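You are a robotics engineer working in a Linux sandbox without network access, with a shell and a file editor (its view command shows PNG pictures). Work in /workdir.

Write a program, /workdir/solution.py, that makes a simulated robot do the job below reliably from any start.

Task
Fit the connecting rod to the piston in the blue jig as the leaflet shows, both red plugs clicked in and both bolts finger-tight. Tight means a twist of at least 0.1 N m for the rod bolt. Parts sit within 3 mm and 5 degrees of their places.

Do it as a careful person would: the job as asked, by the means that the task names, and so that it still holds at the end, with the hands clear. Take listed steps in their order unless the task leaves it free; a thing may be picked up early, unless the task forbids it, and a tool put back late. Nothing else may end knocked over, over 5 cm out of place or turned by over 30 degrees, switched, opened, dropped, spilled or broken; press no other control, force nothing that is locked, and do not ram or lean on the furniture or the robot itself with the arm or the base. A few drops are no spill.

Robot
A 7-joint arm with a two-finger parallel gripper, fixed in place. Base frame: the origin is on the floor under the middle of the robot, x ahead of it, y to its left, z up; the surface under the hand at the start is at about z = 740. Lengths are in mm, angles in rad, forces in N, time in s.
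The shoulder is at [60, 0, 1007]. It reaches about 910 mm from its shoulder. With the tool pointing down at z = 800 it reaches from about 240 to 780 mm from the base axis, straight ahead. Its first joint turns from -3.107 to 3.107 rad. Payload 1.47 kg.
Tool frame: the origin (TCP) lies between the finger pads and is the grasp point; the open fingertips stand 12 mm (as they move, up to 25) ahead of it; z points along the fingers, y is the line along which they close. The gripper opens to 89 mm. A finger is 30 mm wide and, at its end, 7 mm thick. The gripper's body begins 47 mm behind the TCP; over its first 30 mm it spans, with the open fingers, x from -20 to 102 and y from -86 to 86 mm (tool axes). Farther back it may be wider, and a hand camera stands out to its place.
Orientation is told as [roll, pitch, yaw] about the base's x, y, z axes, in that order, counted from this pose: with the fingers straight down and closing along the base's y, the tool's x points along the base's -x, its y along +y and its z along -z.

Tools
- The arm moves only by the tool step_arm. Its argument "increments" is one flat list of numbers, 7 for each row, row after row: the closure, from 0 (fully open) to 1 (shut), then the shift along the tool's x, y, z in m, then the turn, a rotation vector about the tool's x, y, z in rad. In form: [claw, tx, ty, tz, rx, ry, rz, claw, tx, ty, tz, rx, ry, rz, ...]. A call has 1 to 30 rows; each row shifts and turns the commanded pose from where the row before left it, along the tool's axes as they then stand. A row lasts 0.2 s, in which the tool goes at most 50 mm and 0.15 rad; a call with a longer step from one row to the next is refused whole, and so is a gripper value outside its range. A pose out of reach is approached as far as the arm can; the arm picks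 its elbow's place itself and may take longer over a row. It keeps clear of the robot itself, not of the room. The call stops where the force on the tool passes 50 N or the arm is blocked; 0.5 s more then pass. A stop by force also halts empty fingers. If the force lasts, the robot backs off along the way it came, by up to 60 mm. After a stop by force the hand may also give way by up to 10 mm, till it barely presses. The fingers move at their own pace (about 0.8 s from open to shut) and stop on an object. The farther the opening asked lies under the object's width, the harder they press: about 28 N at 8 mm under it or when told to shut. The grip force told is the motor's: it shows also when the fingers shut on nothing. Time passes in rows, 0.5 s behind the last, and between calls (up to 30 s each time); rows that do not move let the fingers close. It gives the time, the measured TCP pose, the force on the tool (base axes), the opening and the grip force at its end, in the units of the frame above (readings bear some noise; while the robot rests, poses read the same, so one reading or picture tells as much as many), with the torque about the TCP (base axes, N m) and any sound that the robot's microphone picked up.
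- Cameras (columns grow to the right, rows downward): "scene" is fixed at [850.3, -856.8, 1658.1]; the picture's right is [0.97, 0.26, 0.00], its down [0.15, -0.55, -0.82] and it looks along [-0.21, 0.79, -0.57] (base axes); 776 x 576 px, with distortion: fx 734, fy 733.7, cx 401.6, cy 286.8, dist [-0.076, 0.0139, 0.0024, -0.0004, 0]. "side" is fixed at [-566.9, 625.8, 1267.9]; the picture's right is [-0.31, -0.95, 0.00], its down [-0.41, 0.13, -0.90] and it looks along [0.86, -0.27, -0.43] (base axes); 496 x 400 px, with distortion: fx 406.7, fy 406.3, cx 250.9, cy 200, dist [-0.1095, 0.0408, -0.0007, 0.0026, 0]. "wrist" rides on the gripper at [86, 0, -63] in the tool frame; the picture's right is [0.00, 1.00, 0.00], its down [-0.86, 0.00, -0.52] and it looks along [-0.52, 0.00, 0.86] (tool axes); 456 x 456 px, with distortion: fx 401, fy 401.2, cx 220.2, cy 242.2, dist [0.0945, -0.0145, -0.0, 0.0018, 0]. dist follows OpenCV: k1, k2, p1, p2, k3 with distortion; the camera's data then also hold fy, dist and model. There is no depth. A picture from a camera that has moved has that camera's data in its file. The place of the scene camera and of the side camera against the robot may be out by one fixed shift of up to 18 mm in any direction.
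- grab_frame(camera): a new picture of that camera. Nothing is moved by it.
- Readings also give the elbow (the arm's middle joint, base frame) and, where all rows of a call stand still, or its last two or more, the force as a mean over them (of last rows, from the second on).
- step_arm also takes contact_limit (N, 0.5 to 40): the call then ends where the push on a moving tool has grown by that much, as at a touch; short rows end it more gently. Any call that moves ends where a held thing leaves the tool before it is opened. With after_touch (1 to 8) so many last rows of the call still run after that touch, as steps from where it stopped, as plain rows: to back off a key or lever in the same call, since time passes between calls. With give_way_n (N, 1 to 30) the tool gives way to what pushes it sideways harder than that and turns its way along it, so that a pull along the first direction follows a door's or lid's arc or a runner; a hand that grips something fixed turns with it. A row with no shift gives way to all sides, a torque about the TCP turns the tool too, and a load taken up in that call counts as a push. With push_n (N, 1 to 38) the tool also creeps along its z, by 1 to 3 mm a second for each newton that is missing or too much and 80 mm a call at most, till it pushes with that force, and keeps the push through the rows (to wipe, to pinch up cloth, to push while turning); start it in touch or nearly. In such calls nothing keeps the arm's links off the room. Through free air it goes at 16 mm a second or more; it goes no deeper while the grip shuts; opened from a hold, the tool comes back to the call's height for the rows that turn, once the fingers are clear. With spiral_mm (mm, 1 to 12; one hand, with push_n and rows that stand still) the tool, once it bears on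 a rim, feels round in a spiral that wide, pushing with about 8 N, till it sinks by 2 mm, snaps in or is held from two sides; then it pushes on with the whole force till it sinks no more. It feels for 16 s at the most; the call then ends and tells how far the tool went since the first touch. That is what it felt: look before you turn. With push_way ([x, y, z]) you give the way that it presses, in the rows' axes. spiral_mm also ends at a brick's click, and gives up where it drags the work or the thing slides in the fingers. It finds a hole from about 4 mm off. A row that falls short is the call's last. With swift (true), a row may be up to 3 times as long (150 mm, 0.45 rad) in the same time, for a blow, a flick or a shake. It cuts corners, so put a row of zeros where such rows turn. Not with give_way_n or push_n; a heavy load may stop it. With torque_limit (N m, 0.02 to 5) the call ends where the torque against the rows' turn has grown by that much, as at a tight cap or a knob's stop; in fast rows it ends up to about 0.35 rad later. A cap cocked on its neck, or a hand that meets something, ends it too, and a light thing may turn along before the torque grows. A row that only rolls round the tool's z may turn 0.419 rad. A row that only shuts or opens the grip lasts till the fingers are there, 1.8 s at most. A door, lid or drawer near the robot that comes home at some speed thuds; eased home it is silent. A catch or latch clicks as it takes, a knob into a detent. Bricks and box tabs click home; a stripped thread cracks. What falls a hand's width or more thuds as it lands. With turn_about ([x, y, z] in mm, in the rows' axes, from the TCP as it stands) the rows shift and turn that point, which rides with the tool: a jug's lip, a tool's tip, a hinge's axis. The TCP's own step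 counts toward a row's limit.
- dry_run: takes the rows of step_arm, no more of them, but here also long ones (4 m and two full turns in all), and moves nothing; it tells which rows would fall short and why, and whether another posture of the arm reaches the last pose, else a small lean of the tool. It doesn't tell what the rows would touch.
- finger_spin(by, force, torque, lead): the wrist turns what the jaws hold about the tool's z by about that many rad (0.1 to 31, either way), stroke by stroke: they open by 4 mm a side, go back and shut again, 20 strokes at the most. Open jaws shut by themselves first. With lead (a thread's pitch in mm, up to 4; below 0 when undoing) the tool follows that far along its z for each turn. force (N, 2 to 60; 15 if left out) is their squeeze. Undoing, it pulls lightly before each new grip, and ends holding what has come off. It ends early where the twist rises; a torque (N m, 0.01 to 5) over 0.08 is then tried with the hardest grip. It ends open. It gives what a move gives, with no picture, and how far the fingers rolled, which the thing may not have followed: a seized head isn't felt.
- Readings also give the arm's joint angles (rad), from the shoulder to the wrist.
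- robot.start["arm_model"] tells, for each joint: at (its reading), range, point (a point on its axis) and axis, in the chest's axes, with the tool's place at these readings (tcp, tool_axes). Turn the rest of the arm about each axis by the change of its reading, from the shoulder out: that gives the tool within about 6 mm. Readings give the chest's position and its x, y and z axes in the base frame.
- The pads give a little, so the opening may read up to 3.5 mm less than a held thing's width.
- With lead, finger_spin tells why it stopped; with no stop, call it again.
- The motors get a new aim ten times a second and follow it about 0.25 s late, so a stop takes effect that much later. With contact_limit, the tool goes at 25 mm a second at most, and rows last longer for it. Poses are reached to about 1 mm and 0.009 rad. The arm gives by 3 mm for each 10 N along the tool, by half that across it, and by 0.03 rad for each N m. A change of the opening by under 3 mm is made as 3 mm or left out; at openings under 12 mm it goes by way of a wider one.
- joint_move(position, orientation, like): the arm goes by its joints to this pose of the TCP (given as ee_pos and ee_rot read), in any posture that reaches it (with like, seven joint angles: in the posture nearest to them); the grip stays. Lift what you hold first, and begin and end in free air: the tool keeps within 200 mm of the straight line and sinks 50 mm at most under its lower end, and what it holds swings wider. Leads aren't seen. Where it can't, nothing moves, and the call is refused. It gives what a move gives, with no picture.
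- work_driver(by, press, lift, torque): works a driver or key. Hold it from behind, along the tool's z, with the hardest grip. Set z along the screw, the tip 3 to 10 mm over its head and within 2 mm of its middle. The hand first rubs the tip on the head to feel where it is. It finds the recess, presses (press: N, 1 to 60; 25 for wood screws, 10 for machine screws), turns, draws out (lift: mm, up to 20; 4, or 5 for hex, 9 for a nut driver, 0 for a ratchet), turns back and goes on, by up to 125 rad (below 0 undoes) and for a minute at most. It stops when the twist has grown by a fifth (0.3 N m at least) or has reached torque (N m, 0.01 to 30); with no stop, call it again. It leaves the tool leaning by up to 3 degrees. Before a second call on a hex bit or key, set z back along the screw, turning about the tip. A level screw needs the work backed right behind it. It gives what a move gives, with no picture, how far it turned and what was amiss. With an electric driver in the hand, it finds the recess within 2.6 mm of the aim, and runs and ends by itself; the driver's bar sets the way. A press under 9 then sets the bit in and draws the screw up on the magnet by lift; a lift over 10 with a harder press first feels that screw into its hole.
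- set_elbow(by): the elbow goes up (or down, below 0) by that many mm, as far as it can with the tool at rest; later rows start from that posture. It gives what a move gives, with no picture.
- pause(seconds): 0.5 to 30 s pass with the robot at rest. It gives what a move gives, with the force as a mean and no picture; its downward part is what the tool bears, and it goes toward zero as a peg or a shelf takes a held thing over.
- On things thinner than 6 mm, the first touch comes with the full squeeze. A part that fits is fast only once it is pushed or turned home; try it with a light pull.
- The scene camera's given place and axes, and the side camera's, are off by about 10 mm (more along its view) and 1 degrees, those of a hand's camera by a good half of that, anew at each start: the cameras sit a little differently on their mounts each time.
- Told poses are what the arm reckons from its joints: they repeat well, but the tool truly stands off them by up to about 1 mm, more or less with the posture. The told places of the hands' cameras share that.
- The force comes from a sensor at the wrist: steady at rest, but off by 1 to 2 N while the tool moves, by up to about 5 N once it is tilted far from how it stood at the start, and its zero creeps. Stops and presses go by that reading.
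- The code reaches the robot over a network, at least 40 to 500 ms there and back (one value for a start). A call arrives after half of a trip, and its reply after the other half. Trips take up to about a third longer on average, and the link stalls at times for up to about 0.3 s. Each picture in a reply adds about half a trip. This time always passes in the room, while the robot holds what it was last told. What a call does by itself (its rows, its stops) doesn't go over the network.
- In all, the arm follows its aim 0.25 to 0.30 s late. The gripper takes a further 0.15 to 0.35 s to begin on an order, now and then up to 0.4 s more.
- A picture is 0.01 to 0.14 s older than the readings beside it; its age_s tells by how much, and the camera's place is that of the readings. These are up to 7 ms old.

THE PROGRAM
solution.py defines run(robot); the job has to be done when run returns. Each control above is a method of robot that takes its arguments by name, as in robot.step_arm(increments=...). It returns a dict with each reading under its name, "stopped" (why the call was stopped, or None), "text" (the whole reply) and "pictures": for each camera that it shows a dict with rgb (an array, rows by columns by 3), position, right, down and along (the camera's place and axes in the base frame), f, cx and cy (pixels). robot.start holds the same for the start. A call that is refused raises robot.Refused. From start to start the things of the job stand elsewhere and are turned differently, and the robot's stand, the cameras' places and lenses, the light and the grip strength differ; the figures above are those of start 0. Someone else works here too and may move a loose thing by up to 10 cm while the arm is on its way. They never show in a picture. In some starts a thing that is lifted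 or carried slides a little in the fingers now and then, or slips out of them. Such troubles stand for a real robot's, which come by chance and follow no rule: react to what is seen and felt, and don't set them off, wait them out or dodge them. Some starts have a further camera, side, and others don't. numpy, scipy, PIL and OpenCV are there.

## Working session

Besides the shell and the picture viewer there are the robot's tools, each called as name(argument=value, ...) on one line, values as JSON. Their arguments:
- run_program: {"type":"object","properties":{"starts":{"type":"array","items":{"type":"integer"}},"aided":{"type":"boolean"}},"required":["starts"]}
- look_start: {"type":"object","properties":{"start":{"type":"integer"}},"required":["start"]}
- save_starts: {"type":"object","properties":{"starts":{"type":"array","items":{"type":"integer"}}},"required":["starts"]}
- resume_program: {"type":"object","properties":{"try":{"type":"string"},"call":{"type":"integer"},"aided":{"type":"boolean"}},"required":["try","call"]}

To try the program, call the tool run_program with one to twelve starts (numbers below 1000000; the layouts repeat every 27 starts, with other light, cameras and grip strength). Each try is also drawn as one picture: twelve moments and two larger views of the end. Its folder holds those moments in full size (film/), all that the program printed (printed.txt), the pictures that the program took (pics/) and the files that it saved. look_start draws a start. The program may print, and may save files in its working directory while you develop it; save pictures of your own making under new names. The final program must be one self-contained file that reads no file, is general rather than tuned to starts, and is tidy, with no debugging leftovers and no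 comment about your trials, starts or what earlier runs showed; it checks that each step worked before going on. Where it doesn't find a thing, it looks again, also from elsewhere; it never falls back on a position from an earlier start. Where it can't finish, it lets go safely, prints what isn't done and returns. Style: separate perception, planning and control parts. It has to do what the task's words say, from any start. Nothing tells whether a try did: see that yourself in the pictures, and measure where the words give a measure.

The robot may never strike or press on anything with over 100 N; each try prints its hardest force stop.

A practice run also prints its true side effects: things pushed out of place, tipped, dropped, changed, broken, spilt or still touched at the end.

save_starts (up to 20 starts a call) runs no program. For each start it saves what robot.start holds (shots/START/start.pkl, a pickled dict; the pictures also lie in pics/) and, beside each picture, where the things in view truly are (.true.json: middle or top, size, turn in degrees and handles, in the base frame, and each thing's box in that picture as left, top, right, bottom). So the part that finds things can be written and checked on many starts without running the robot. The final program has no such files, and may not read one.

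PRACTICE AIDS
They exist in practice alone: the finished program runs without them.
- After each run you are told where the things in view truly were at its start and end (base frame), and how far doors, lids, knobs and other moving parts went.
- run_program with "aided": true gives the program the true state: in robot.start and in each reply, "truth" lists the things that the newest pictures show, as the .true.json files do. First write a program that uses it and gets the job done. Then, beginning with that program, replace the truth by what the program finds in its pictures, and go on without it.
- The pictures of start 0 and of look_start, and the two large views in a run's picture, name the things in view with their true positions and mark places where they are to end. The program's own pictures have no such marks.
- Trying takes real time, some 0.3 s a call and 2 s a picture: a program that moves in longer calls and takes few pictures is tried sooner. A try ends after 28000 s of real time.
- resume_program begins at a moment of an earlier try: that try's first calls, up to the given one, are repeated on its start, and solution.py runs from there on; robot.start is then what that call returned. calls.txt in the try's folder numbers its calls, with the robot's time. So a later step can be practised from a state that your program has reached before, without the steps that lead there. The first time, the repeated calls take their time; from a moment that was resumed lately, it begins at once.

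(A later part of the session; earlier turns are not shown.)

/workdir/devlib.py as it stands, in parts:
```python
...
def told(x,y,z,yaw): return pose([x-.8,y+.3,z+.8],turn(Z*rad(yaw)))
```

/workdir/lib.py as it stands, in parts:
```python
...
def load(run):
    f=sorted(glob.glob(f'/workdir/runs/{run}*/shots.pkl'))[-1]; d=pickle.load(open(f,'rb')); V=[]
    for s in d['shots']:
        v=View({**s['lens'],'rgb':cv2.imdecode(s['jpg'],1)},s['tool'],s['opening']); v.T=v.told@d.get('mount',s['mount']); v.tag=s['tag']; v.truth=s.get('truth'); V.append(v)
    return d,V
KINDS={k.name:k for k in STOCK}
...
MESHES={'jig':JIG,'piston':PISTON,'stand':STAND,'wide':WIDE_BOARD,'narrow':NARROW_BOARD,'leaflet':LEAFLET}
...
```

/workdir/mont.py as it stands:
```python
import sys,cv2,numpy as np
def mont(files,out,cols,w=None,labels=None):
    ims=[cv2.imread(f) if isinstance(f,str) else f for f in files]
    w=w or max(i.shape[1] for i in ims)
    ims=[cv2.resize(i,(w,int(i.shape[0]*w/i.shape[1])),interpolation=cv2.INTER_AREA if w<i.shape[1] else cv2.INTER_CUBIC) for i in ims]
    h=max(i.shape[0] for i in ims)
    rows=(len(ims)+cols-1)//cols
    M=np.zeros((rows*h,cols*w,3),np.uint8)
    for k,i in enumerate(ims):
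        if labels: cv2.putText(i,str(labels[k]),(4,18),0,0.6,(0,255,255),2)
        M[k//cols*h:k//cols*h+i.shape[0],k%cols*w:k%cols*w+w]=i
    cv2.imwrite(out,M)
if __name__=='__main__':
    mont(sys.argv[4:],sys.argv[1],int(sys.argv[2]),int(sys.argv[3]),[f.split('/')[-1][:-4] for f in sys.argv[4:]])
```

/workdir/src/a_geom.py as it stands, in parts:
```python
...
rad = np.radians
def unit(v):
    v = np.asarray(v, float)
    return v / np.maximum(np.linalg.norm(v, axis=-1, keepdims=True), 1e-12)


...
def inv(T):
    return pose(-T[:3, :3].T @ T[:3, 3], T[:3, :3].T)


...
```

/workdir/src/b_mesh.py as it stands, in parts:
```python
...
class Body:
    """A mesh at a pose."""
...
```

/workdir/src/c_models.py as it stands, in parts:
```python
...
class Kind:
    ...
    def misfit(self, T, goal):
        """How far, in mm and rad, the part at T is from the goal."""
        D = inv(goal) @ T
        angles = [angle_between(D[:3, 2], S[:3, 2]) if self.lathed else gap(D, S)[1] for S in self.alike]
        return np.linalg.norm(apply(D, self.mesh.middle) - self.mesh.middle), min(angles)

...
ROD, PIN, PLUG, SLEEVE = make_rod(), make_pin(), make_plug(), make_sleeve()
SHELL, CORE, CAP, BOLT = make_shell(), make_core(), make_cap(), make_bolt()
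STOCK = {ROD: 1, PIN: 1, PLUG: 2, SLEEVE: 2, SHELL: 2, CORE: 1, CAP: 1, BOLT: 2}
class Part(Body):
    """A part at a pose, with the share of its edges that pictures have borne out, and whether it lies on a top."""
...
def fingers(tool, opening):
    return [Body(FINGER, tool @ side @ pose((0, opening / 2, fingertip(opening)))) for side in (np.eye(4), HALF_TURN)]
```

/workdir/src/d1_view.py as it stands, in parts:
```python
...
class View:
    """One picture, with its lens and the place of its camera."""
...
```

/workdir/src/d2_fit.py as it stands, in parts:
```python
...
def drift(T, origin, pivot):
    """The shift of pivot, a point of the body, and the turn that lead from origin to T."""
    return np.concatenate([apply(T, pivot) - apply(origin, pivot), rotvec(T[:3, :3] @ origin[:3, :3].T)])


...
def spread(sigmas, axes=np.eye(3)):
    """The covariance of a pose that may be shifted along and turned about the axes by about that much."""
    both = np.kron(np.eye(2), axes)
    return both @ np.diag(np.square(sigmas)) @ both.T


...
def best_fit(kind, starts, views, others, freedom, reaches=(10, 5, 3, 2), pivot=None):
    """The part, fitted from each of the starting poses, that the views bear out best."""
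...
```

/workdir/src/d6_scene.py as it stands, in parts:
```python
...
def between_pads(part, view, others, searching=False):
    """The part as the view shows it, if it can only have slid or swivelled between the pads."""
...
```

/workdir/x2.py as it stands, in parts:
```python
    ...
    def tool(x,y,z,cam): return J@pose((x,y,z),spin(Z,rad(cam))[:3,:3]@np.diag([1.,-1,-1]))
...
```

View /workdir/v/a.png

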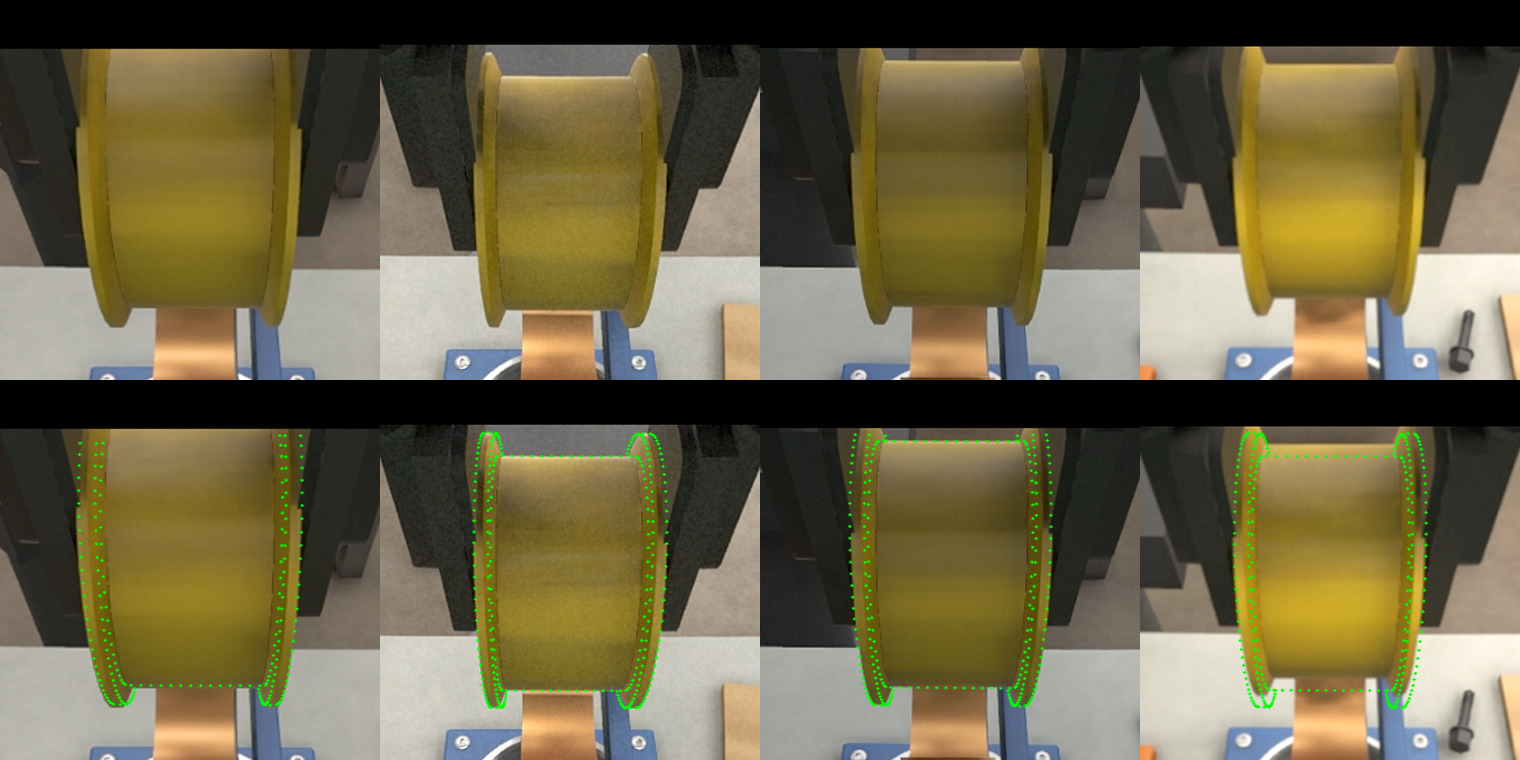

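```bash
cd /workdir; cat > t43.py <<'E'
exec(open('/workdir/lib.py').read())
M={**MESHES,**{k.name:k.mesh for k in STOCK}}
NAMES={ROD:'connecting rod',CAP:'rod bearing cap',PIN:'gudgeon pin',SHELL:'bearing shell',CORE:'yellow transit core',SLEEVE:'dowel sleeve',PLUG:'red pin plug',BOLT:'rod bolt'}
IN=float(sys.argv[1])
for a in sys.argv[2:]:
  for f in sorted(glob.glob(f'/workdir/runs/{a}*/shots.pkl')):
    d=pickle.load(open(f,'rb')); J=d['jig']
    for i,s in enumerate(d['shots']):
        if not s['load'] or not s['tag'].split()[1] in('line_up','put_in'): continue
        v=View({**s['lens'],'rgb':cv2.imdecode(s['jpg'],1)},s['tool'],s['opening']); v.T=v.told@s['mount']; v.fingers=fingers(v.tool,max(s['opening']-IN,0))
        k=KINDS[s['load'][0]]; B=[Body(M[n],T) for n,T in s['bodies']]; ex=Part(k,v.tool@inv(s['load'][1]))
        seen=between_pads(ex,v,B); 
        if seen.share<.3:
            w=between_pads(ex,v,B,True); seen=w if w.share>max(seen.share+.1,.38) else seen
        ray=unit(ex.middle-v.position); ac=np.cross(ray,v.tool[:3,1]); axes=np.column_stack([unit(ac),v.tool[:3,1],ray])
        pl=best_fit(k,[ex.T],[v],B,spread([2,.3,.05,.002,.002,.002],axes))
        D=lambda p:(drift(inv(v.tool)@p.T,inv(v.tool)@ex.T,k.mesh.middle)*[1,1,1,57.3,57.3,57.3])[[0,2,4]].round(1)
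        if k is CORE or np.linalg.norm(seen.middle-pl.middle)>1 or k.misfit(seen.T,ex.T)[1]>rad(2):
            tr=[t for t in s['truth'] or [] if t['name']==NAMES[k] and np.linalg.norm(t['centre']-ex.middle)<15]
            tl=lambda p:round(math.degrees(math.acos(abs(p.T[2,2]))))
            print(f[14:25],i,k.name,'free %.2f'%seen.share,D(seen),'plain %.2f'%pl.share,D(pl)[:2],'ratio %.2f'%(seen.share/pl.share),*([('true',((tr[0]['centre']-ex.middle)@v.tool[:3,:3])[[0,2]].round(1),tr[0]['tilt'],'tilts',tl(ex),tl(seen))] if tr else [[]])[0],flush=True)
E
export OMP_NUM_THREADS=1 OPENBLAS_NUM_THREADS=1; python t43.py 2.6 034 045
```

```text
034_start10 30 rod free 0.61 [-1.2  3.4 -1. ] plain 0.17 [-0.1 -0.1] ratio 3.56
034_start10 91 core free 0.32 [-1.1  1.  -0. ] plain 0.30 [0.1 0.2] ratio 1.09
034_start3/ 42 plug free 0.49 [ 1.  -1.   0.4] plain 0.45 [ 0.  -0.1] ratio 1.09 true [ 0.5 -0.4] 92 tilts 89 89
034_start3/ 87 core free 0.32 [ 0.2 -0.3 -0. ] plain 0.32 [ 0.  -0.1] ratio 0.99 true [0.3 0.8] 15 tilts 90 90
034_start5/ 83 core free 0.34 [-0.3  1.  -0. ] plain 0.33 [0.5 0.5] ratio 1.04 true [1.1 0.4] 0 tilts 90 90
034_start6/ 55 plug free 0.53 [ 0.7 -1.2  0.4] plain 0.49 [-0.3 -0.4] ratio 1.09 true [0.1 0.6] 90 tilts 90 90
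034_start6/ 85 core free 0.28 [1.  0.1 0. ] plain 0.31 [0.5 0.5] ratio 0.89 true [1.6 1.9] 15 tilts 90 90
034_start7/ 36 pin free 0.67 [-1.   0.8  3.1] plain 0.54 [-0.9 -1.1] ratio 1.24
034_start7/ 60 sleeve free 0.68 [ 0.2 -0.3  4.2] plain 0.60 [-0.1 -0.1] ratio 1.13
034_start7/ 61 sleeve free 0.58 [-0.5  0.6  2.3] plain 0.53 [-0.1 -0.1] ratio 1.09
034_start7/ 62 sleeve free 0.74 [0.5 0.5 2.9] plain 0.64 [0.3 0.3] ratio 1.15
034_start7/ 84 core free 0.31 [-3.5 -0.1 -0. ] plain 0.25 [-1.5 -1.5] ratio 1.25
034_start7/ 85 core free 0.31 [-1.   0.9  0. ] plain 0.28 [0.1 0.1] ratio 1.09
034_start8/ 41 pin free 0.57 [ 1.7 -0.5  0.5] plain 0.51 [0.5 0.5] ratio 1.12 true [ 0.4 -0.1] 35 tilts 90 89
034_start8/ 104 core free 0.33 [-0.1  0.2  0. ] plain 0.33 [0. 0.] ratio 1.02 true [0.7 0.5] 0 tilts 90 90
034_start8/ 133 bolt free 0.47 [ 0.8 -0.9 -4.2] plain 0.40 [0.8 1.1] ratio 1.17 true [1.2 0.3] 5 tilts 0 5
045_start13 43 plug free 0.50 [ 0.8 -0.9  0.1] plain 0.46 [-0.2 -0.3] ratio 1.10 true [-0.4  0.3] 91 tilts 90 90
045_start13 82 core free 0.36 [-0.9  0.7 -0. ] plain 0.32 [-0.1  0. ] ratio 1.11 true [-0.5  1. ] 0 tilts 90 90
045_start13 107 bolt free 0.49 [  0.6  -2.8 -10.6] plain 0.30 [0.9 1.1] ratio 1.64 true [-0.1 -2.6] 11 tilts 0 11
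045_start15 41 pin free 0.63 [-1.   0.6  0.3] plain 0.62 [-0.3 -0.4] ratio 1.02 true [-0.7  1.7] 156 tilts 90 90
045_start15 65 sleeve free 0.68 [ 0.3 -0.7  5.8] plain 0.55 [-0.2 -0.2] ratio 1.24 true [0.8 0.3] 0 tilts 0 6
045_start15 73 sleeve free 0.65 [-0.3 -0.4  3.8] plain 0.61 [-0.3 -0.3] ratio 1.06 true [-1.1  2. ] 0 tilts 0 4
045_start15 75 sleeve free 0.58 [ 0.   0.5 -6.8] plain 0.29 [0.2 0.2] ratio 1.98 true [-2.   2.4] 21 tilts 1 7
045_start15 76 sleeve free 0.39 [-0.2  0.  -3.5] plain 0.34 [0.3 0.3] ratio 1.16 true [-2.3  2.1] 14 tilts 0 4
045_start15 109 core free 0.29 [-0.9  0.7 -0. ] plain 0.26 [-0.   0.1] ratio 1.12 true [0.5 1.9] 41 tilts 90 90
045_start15 145 bolt free 0.57 [1.7 0.5 2.2] plain 0.55 [1.5 1. ] ratio 1.04 true [2.5 1.3] 2 tilts 0 2
045_start16 32 rod free 0.66 [-1.7 -0.8 -1.6] plain 0.62 [-0.4 -0.3] ratio 1.06
045_start16 39 pin free 0.72 [0.7 1.2 2. ] plain 0.64 [0.5 0.5] ratio 1.12
045_start16 53 plug free 0.51 [ 0.9 -0.9  0.2] plain 0.47 [-0.1 -0.2] ratio 1.09
045_start16 91 core free 0.29 [-0.1 -0.1 -0. ] plain 0.29 [-0.1 -0.1] ratio 1.00
045_start16 120 cap free 0.62 [ 1.5 -0.3  0.3] plain 0.57 [0.9 0.6] ratio 1.09 true [ 1.1 -0.2] 0 tilts 0 0
045_start16 139 bolt free 0.59 [-2.   0.3 -4.4] plain 0.44 [-0.2 -0.2] ratio 1.33 true [-2.   1.1] 4 tilts 0 4
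045_start16 150 bolt free 0.59 [ 0.3 -0.8  7.2] plain 0.40 [-0.1 -0.1] ratio 1.46 true [ 0.3 -0.1] 7 tilts 0 8
045_start18 86 core free 0.27 [ 1.9 -2.2  0. ] plain 0.25 [0.3 0.3] ratio 1.10 true [-0.2  0.5] 30 tilts 90 90
045_start18 87 core free 0.26 [-0.2 -0.   0. ] plain 0.26 [-0.2 -0.1] ratio 1.00 true [-2.1  2.7] 30 tilts 90 90
045_start9/ 38 pin free 0.60 [ 1.5 -0.4  0.3] plain 0.57 [0.5 0.5] ratio 1.05 true [ 0.6 -0. ] 0 tilts 90 90
```

```bash
cd /workdir; grep -h "!!!" runs/03[4-9]*/log.txt runs/04*/log.txt | sed 's/\[c.*//; s/^ *//; s/[0-9.]\+/N/g' | sort | uniq -c | sort -rn; awk '/== pin/,/== right plug/' runs/045_start16/log.txt | cut -c1-150| grep -v "confirm\|route"; awk '/== right plug/,/== rear sleeve/' runs/045_start9/log.txt | cut -c1-150| grep -v "confirm\|route"; grep -A14 "== rear sleeve" runs/045_start9/log.txt | cut -c1-200; python - <<'E'
import pickle
d=pickle.load(open('/workdir/runs/045_start9/shots.pkl','rb')); last=None
for s in d['shots']:
    y=[t['yaw'] for t in s['truth'] or [] if t['name']=='bare piston']
    if y and y!=last: print(s['tag'],y); last=y
E
```

```text
     13 !!! no good hold on the shell was found 
     11 !!! the arm was stopped on its way (stopped in row N: the force on the tool changed by as much as was asked; the commanded pose now lies on the row's line, as far along as the tool got) 
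      7 !!! there is no way to take the rod 
      7 !!! it does not get tight 
      6 !!! the shell did not come up 
      6 !!! the arm was stopped on its way (the held thing left the tool; the commanded pose is now the measured one) 
      4 !!! there is no way to take the shell 
      4 !!! the shell cannot be brought to its place as it is held 
      3 !!! the arm was stopped on its way (the held thing left the tool) 
      2 !!! the hand met something on its way to the sleeve 
      1 !!! there is no free way for the arm 
      1 !!! the sleeve is no longer there 
      1 !!! the rod did not come up 
      1 !!! the jaws did not close on the shell as they should 
      1 !!! no sleeve is to be seen 
      1 !!! no rod is to be seen 
      1 !!! it sticks N mm short of its place 
      1 !!! it sits N mm and N degrees off 
== pin 0.0 [c152 p34] clock 426 real 1810 cpu 1040
  plan ('[-118.6 -129.6   34.6] tilt 0 lean 0 cam -120', 'w 27.4 op 40', '') 3s
  picked op 26.8 refit 0.1 mm 0.0 deg [c169 p38]
  carried [-62.  -14.7  75.5] tilt 45 lean 45 cam 180 gap 37 op 35.4 [c172 p38]
  pads 0.70 [0.5 1.5] 2.2 deg  p39
  carried [-62.3 -15.8  75. ] tilt 45 lean 45 cam 178 gap 37 op 35.4 [c175 p39]
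  jig seen [-0.8 -0.6 -0.5]
  true_up 1.2 0.004 -> 1.0 0.004
  advanced short 2.9 [-66.  -16.5  75.3] F[-3.5  3.6  0.1] op 26.8  [c180 p40]
  spiral 8 3 moved [ 8.8 -0.   0.6] [-57.2 -16.5  75.9] F[-2.8  2.4 -1.3] op 26.8 it sank and bears again, or is held from two  [c181 p40]
  pads 0.69 [0.  0.3] 0.3 deg  p41
  left [-58.6 -47.8 107.4] F[ 1.1  0.8 -0. ] op 35.6  [c185 p41]
  jig seen [-0.4  0.2 -0.3]
  advanced short 10.1 [-72.3  -1.8  71. ] F[-17.1   2.8  -2.1] op 3.2  [c194 p42]
  !!! it sticks 13 mm short of its place [c195 p42]
== pin 0.5 [c195 p42] clock 532 real 1926 cpu 1057
  jig seen [ 0.1  0.1 -0.3]
  advanced short -2.3 [-59.4  -2.   68.2] F[-0.2  0.6 -0.4] op 5.2  [c201 p43]
== right plug 0.0 [c202 p43] clock 549 real 1938 cpu 1057
== right plug 0.0 [c184 p39] clock 425 real 819 cpu 176
  plan ('[303.6 -99.2  48.9] tilt 0 lean 0 cam -175', 'w 15.5 op 28', '') 1s
  picked op 15.5 refit 0.4 mm 0.2 deg [c205 p43]
  carried [ 60.6 -21.6  66.6] tilt 75 lean 75 cam -180 gap 0 op 23.5 [c211 p43]
  pads 0.47 [ 0.1 -0.2] 0.1 deg true [-0. -0. -0.] tilt 90 p44
  jig seen [ 0.5  0.5 -0. ]
  *** heard: snap [c215 p44]
  touch 8 [ 60.5 -21.1  66.7] F[ 0.3 -0.   0. ] op 15.5 the force on the tool changed by as much as w to go 5.5 [c215 p44]
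  advanced short -0.5 [ 60.5 -21.1  66.7] F[ 0.3 -0.   0. ] op 15.5 the force on the tool changed by as much as w [c215 p44]
  left [ 59.7 -63.8  77.9] F[-1.1 -0.1 -0.4] op 23.8  [c219 p44]
== left plug 0.0 [c219 p44] clock 504 real 901 cpu 180
  search plug [-202.2  -29.6   27.3]
    review 6 new: plug [-204.9  -29.6   27. ] z[1. 0. 0.] 0.47 doubts [] lacking [] 5s [c255 p52]
  plan ('[-226.1  -29.6   49.1] tilt 0 lean -0 cam 0', 'w 15.5 op 28', '') 5s
  picked op 15.5 refit 0.6 mm 0.2 deg [c273 p56]
  carried [-60.5 -19.6  72.1] tilt 60 lean -60 cam 0 gap 0 op 23.5 [c281 p56]
  pads 0.50 [ 0.1 -0.4] 0.1 deg true [-0.  0. -0.] tilt 90 p57
  jig seen [ 0.2 -0.7  0.4]
  true_up 0.8 0.004 -> 0.7 0.008
  *** heard: snap [c286 p57]
  advanced short -0.6 [-59.6 -20.9  72.8] F[-7.7  2.1 -1.4] op 15.5  [c286 p57]
  left [-55.5 -59.3  95.3] F[-0.8 -0.1 -0.2] op 23.8  [c290 p57]
== rear sleeve 0.0 [c290 p57] clock 632 real 1046 cpu 194
== rear sleeve 0.0 [c290 p57] clock 632 real 1046 cpu 194
  confirm True sleeve [ 115.4 -103.8    8. ] lying 0.57 by 0.5 mm 0.0 deg [c303 p59]
  plan ('[ 115.4 -103.8   33.9] tilt 0 lean 0 cam 120', 'w 12.0 op 25', '') 2s
  picked op 11.9 refit 0.1 mm 0.3 deg [c314 p61]
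  *** heard: thud [c316 p61]
  !!! the arm was stopped on its way (the held thing left the tool) [c316 p61]
recover [ 88.1 -58.3 200.3] F[-1.  -0.7 -0.7] op 0.0 the held thing left the tool; the commanded p [c316 p61]
*** heard: thud, thud [c317 p61]
search sleeve [ 90.1 -58.6 174.5]
    confirm True core [217.2   4.5  30.8] z[-0.93 -0.25 -0.27] 0.56 by 0.3 mm 0.6 deg [c337 p67]
  review 6 new:  doubts [[276.0, -100.0], [258.0, -103.0], [-60.0, -73.0], [60.0, -73.0], [240.0, -139.0], [291.0, -106.0], [225.0, -52.0], [-114.0, -79.0]] lacking ['sleeve'] 27s [c337 p67]
  review 3 new:  doubts [[279.0, -103.0], [261.0, -106.0], [186.0, -52.0], [198.0, -40.0], [285.0, -88.0]] lacking ['sleeve'] 14s [c348 p70]
  review 3 new:  doubts [[279.0, -103.0], [261.0, -103.0], [186.0, -49.0], [318.0, -172.0], [165.0, -64.0], [273.0, -88.0], [288.0, -172.0], [294.0, -97.0]] lacking ['sleeve'] 18s [c358 p73]
    confirm True sleeve [-95.  -25.8   7.9] lying 0.56 by 0.3 mm 0.0 deg [c370 p76]
  review 3 new:  doubts [[57.0, -73.0], [-57.0, -73.0], [-51.0, -88.0], [-138.0, -130.0], [-72.0, -82.0], [-156.0, -130.0], [-75.0, -31.0], [72.0, -67.0]] lacking ['sleeve'] 24s [c370 p76]
--
== rear sleeve 0.5 [c384 p79] clock 858 real 1391 cpu 324
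  confirm True sleeve [-95.1 -26.    7.9] lying 0.49 by 0.3 mm 0.0 deg [c394 p81]
  plan ('[-95.1 -26.   32.3] tilt 0 lean 0 cam 180', 'w 12.0 op 25', '') 3s
  picked op 11.5 refit 0.3 mm 0.0 deg [c406 p83]
  carried [  0.1  36.5 222.5] tilt 0 lean 0 cam -0 gap 1.5 op 20.0 [c410 p83]
  pads 0.47 [-0.7  0.2] 0.0 deg true [ 0.  0. -0.] tilt 0 p84
  jig seen [ 0.5 -0.2  0.1]
  touch 4 [  0.9  36.5 221.4] F[ 0.3 -0.1  0.7] op 11.5 the force on the tool changed by as much as w to go 3.5 [c414 p84]
  advanced short -1.0 [  0.9  36.5 221.4] F[ 0.3 -0.1  0.7] op 11.5 the force on the tool changed by as much as w [c414 p84]
  left [  0.5  36.5 266.7] F[ 0.2 -0.1  0.4] op 19.4  [c416 p84]
  check 0.61 [-0.1 -0.3  0.4] r[ 0.3 -0.2  0. ] true [ 0.  0. -1.] tilt 0 [c424 p86]
== front sleeve 0.0 [c424 p86] clock 976 real 1484 cpu 334
  search sleeve None
    fixtures stand [146.   1.] wide board [-205.  -10.] narrow board [274. -12.] leaflet [-538.  -10.] 4s
      confirm True core [217.6   4.3  30.5] z[-0.93 -0.25 -0.26] 0.54 by 0.5 mm 0.6 deg [c480 p102]
0 survey run [-45.0]
45 locate fetch [-44.0]
58 locate fetch [-42.0]
```

```bash
cd /workdir && ls && wc -l src/*.py
```

```text
D4.npy
dev.py
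devlib.py
e1.py
e10.py
e11.py
e12.py
e13.py
e14.py
e15.py
e16.py
e17.py
e2.py
e3.py
e4.py
e5.py
e6.py
e7.py
e8.py
e9.py
ed.py
f1.py
f2.py
f3.py
f4.py
f5.py
fd.py
fitdims.py
harness.py
jig1.pkl
jig4.pkl
lib.py
lib0.py
log.txt
m1.py
m10.py
m2.py
m3.py
m4.py
m5.py
m6.py
m7.py
m8.py
m9.py
meas.py
mk.sh
mont.py
old
pics
pics.py
roll.py
runs
shots
show.py
slips.py
solution.py
src
start0
sum.py
t0.py
t1.py
t10.py
t11.py
t12.py
t13.py
t14.py
t15.py
t16.py
t17.py
t18.py
t19.py
t2.py
t20.py
t21.py
t22.py
t23.py
t24.py
t25.py
t26.py
t27.py
t28.py
t29.py
t3.py
t30.py
t31.py
t32.py
t33.py
t34.py
t35.py
t36.py
t37.py
t38.py
t39.py
t4.py
t40.py
t41.py
t42.py
t43.py
t5.py
t6.py
t7.py
t8.py
t9.py
t_kin.py
tr.py
truthlib.py
v
x1.py
x2.py
x3.py
   126 src/a_geom.py
   163 src/b_mesh.py
   244 src/c_models.py
   170 src/d1_view.py
   112 src/d2_fit.py
    50 src/d3_jig.py
   146 src/d4_fixtures.py
    88 src/d5_parts.py
    85 src/d6_scene.py
    90 src/p1_kin.py
   122 src/p2_room.py
   130 src/p3_route.py
   169 src/p4_grasp.py
   214 src/p4b_rough.py
   113 src/p4c_transfer.py
    56 src/p5_seats.py
    48 src/p6_look.py
   144 src/q1_arm.py
   101 src/q2_lookout.py
   203 src/q3_handler.py
   199 src/q4_job.py
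  2773 total
```

```bash
cd /workdir && cat src/q4_job.py
```

```text
class Job:
    """Works through the leaflet: brings each part to its seat, makes it fast, and checks it."""

    TRIES = 7
    TIGHT = 0.15

    def __init__(self, arm, lookout):
        self.arm, self.lookout, self.scene, self.handler = arm, lookout, lookout.scene, Handler(arm, lookout)
        self.seats = assembly(self.scene.jig)
        self.to_do = dict(self.seats)

    def work(self):
        for name, seat in list(self.to_do.items()):
            for attempt in range(self.TRIES):
                try:
                    self.handler.recover()
                    self.fit(name, seat, 0.5 * attempt)
                    break
                except Setback as setback:
                    print(f"{name}: {setback}")
            else:
                return
            del self.to_do[name]

    def fit(self, name, seat, boldness):
        if name not in self.scene.fitted:
            self.handler.fetch(seat, boldness)
            if seat.kind is ROD:
                self.rake_out()
            visit = self.insert(seat)
            self.scene.fitted[name] = Part(seat.kind, seat.short(visit.gap if seat.kind is PIN else 0))
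            self.handler.leave(visit)
        if seat.kind is PIN:
            self.push_home(name, seat, boldness)
        elif seat.kind is BOLT:
            self.tighten(name, seat, boldness)
        elif name == "lower shell":
            self.level(name, seat, boldness)
        elif seat.kind is not PLUG:
            self.check(name, seat, 4.5 if seat.kind is SHELL else 2.6, rad(12 if seat.kind is SLEEVE else 7))
        if seat.kind in (CORE, CAP):
            with contextlib.suppress(Setback):
                self.centre_core(boldness)

    def rake_out(self):
        """Pushes the parts that the fingers could not get at into the open, with the rod that is in the hand."""
        scene, handler = self.scene, self.handler
        built = [Part(seat.kind, seat.T) for seat in self.seats.values() if seat.kind is not BOLT]
        later = Space(self.arm.kinematics, [*scene.obstacles(*scene.loose), *built])
        for part in scene.loose:
            if part.lying and not within_grasp(later, part) and handler.holds_load():
                handler.sight_load(self.lookout.picture())
                with contextlib.suppress(Setback):
                    if not handler.shove(part, lambda by: all(within_grasp(later, part, by * s) for s in (1, 0.8))):
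                        handler.shove(part)

    def insert(self, seat):
        """Brings the load into its seat, lining it up anew where it does not go in; gives the visit."""
        arm, handler = self.arm, self.handler
        for _ in range(3):
            visit = handler.line_up(seat)
            if (self.click_in if seat.kind is PLUG else self.put_in)(visit, seat):
                return visit
            if not handler.holds_load():
                raise Setback("it slipped out")
            arm.shift(-seat.way * ((arm.aim[:3, 3] - visit.loaded[:3, 3]) @ seat.way), 3, 25)
        raise Setback("it does not go in")

    def put_in(self, visit, seat):
        """Lowers or slides the load in, feeling for the hole if it lands on the rim; tells whether it went in."""
        arm, handler = self.arm, self.handler
        heavy = seat.kind in (ROD, PIN)
        beyond = 0 if seat.kind in (PIN, BOLT) or seat is self.seats["upper shell"] else visit.gap + 3
        if handler.advance(visit, seat.way, beyond, 8 if heavy else 4) > 1.8 and handler.holds_load():
            arm.feel_in(seat.way, 8 if heavy else 5, 3)
            if handler.holds_load():
                handler.sight_load(self.lookout.picture())
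        if not handler.holds_load():
            return False
        part = handler.load.part_at(arm.T)
        short = (apply(seat.T, part.mesh.middle) - part.middle) @ seat.way
        aside, angle = seat.kind.misfit(part.T, seat.short(short))
        return short < visit.gap + 2.2 and aside < 3 and angle < rad(8)

    def click_in(self, visit, seat):
        """Presses a plug in, ever harder; tells whether it clicked."""
        arm, handler, clicks = self.arm, self.handler, self.arm.clicks
        handler.advance(visit, seat.way, 6, 8)
        for force in (12, 22, 36):
            if arm.clicks == clicks and handler.holds_load():
                arm.feel_in(seat.way, force, 2.5)
        if arm.clicks > clicks:
            arm.rest(2)
            arm.shift(arm.force / 6, 1.5, 20)
        return arm.clicks > clicks

    def reach_for(self, name, seat, holds, boldness):
        """Brings the empty hand to where it goes in to work on a fitted part with one of the holds."""
        holds.cost = holds.cost + boldness * DICE.random(len(holds))
        visit = visit_with(self.handler.space(self.scene.fitted[name]), seat, holds, AS_IT_IS)
        if visit is None:
            raise Setback("the hand cannot get at it")
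        self.handler.approach(visit.loaded, visit.loaded_q, visit.width)
        self.handler.aim_by_sight(visit, self.lookout.picture())
        return visit

    def push_home(self, name, seat, boldness):
        """Pushes the pin to the piston's middle with the fingertips."""
        pin = self.scene.fitted[name]
        run = gap(pin.T, seat.T)[0] + 12
        visit = self.reach_for(name, Seat(PIN, seat.T, seat.way, [run], [(3, 0, 0)]), pin_pushes(), boldness)
        short = self.handler.advance(visit, seat.way, 2.5, 20) + visit.gap
        pin.T = seat.short(max(short, 0))
        self.arm.shift(-seat.way * 16, 3, 20)
        if short > 2.8:
            raise Setback(f"it sticks {short:.0f} mm short of its place")

    def level(self, name, seat, boldness):
        """Presses both ends of the lower shell flush with the rod's split face, unless they are so already."""
        for force in (10, 18, 28):
            if self.check(name, seat, 5, rad(30))[1] < rad(1.3 if force < 15 else 2.2):
                break
            visit = self.reach_for(name, Seat(SHELL, seat.T, -Z, [25], [(2, 0, 0)]), shell_presses(), boldness)
            self.handler.advance(visit, -Z, 12, force)
            self.arm.slide(visit.loaded, 4, 30)
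        else:
            self.check(name, seat, slant=rad(4.5))

    def centre_core(self, boldness):
        """Draws the core, and with it the shells, to the rod's middle by shutting the jaws on it, if it stands off."""
        arm, core, seat = self.arm, self.scene.fitted["core"], self.seats["core"]
        found = seated(seat, self.lookout.close_look(core, 2, (40, 60)), self.scene.bodies(core), 1.5)
        if found.share > 0.22 and abs((found.middle - core.middle) @ self.scene.jig[:3, 0]) > 1:
            visit = self.reach_for("core", Seat(CORE, seat.T, -Z, [40], [(0, 0, 0)]), core_clamps(), boldness)
            if self.handler.advance(visit, -Z, 0, 5) < 2:
                arm.set_jaws(29)
                arm.set_jaws(visit.width)
            arm.slide(visit.loaded, 4, 10)

    def tighten(self, name, seat, boldness):
        """Screws a bolt in with the fingers till it is tight; one that has sunk past its thread is lifted into it."""
        arm, sunk = self.arm, self.check(name, seat, 9)[0] < 3.5
        visit = self.reach_for(name, Seat(BOLT, seat.T, -Z, [35], [(0, 0, 0)]), bolt_turns(self.handler.space(), seat), boldness)
        if self.handler.advance(visit, -Z, 0, 5) > 2:
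            arm.slide(visit.loaded, 4, 10)
            raise Setback("the fingers do not get round its head")
        if sunk:
            arm.set_jaws(0)
            arm.shift(12 * Z, 1, 5)
            arm.set_jaws(visit.width)
            arm.slide(visit.tool, 2, 5)
        tight = arm.screw(13, self.TIGHT, 11)
        arm.shift(35 * Z, 4, 10)
        if not tight:
            raise Setback("it does not get tight")
        self.check(name, seat)

    def check(self, name, seat, slack=2.6, slant=rad(7)):
        """Looks whether a part sits in its seat, and tells how far it is off; if not, it counts as loose again."""
        scene, part, views = self.scene, self.scene.fitted[name], []
        for slants in ((40, 60), (20, 50)):
            views += self.lookout.close_look(part, 2, slants)
            found = seated(seat, views, scene.bodies(part))
            distance, angle = seat.kind.misfit(found.T, seat.T)
            if found.share > 0.22 and distance < slack and angle < slant:
                part.T = found.T if distance > 2.6 else seat.T
                return distance, angle
        del scene.fitted[name]
        if found.share > 0.3:
            scene.loose.append(found)
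            raise Setback(f"it sits {distance:.1f} mm and {math.degrees(angle):.0f} degrees off")
        self.lookout.search(seat.kind, part.middle)
        raise Setback("it is not in its place")

    def withdraw(self):
        """Empties the hand and draws the arm back from the bench."""
        self.handler.recover()
        self.handler.go_aloft()


def run(robot):
    arm = Arm(robot)
    lookout = Lookout(arm)
    for attempt in range(3):
        try:
            lookout.survey(use_fixed_cameras=attempt == 0)
            break
        except Setback as setback:
            print(f"survey: {setback}")
    if lookout.scene is None:
        print("Not done: nothing was fitted, as the jig was not found.")
        return
    job = Job(arm, lookout)
    job.work()
    try:
        job.withdraw()
    except Setback as setback:
        print(f"withdrawing: {setback}")
    print(f"Not done: {', '.join(job.to_do)}." if job.to_do else "All parts are fitted.")
```

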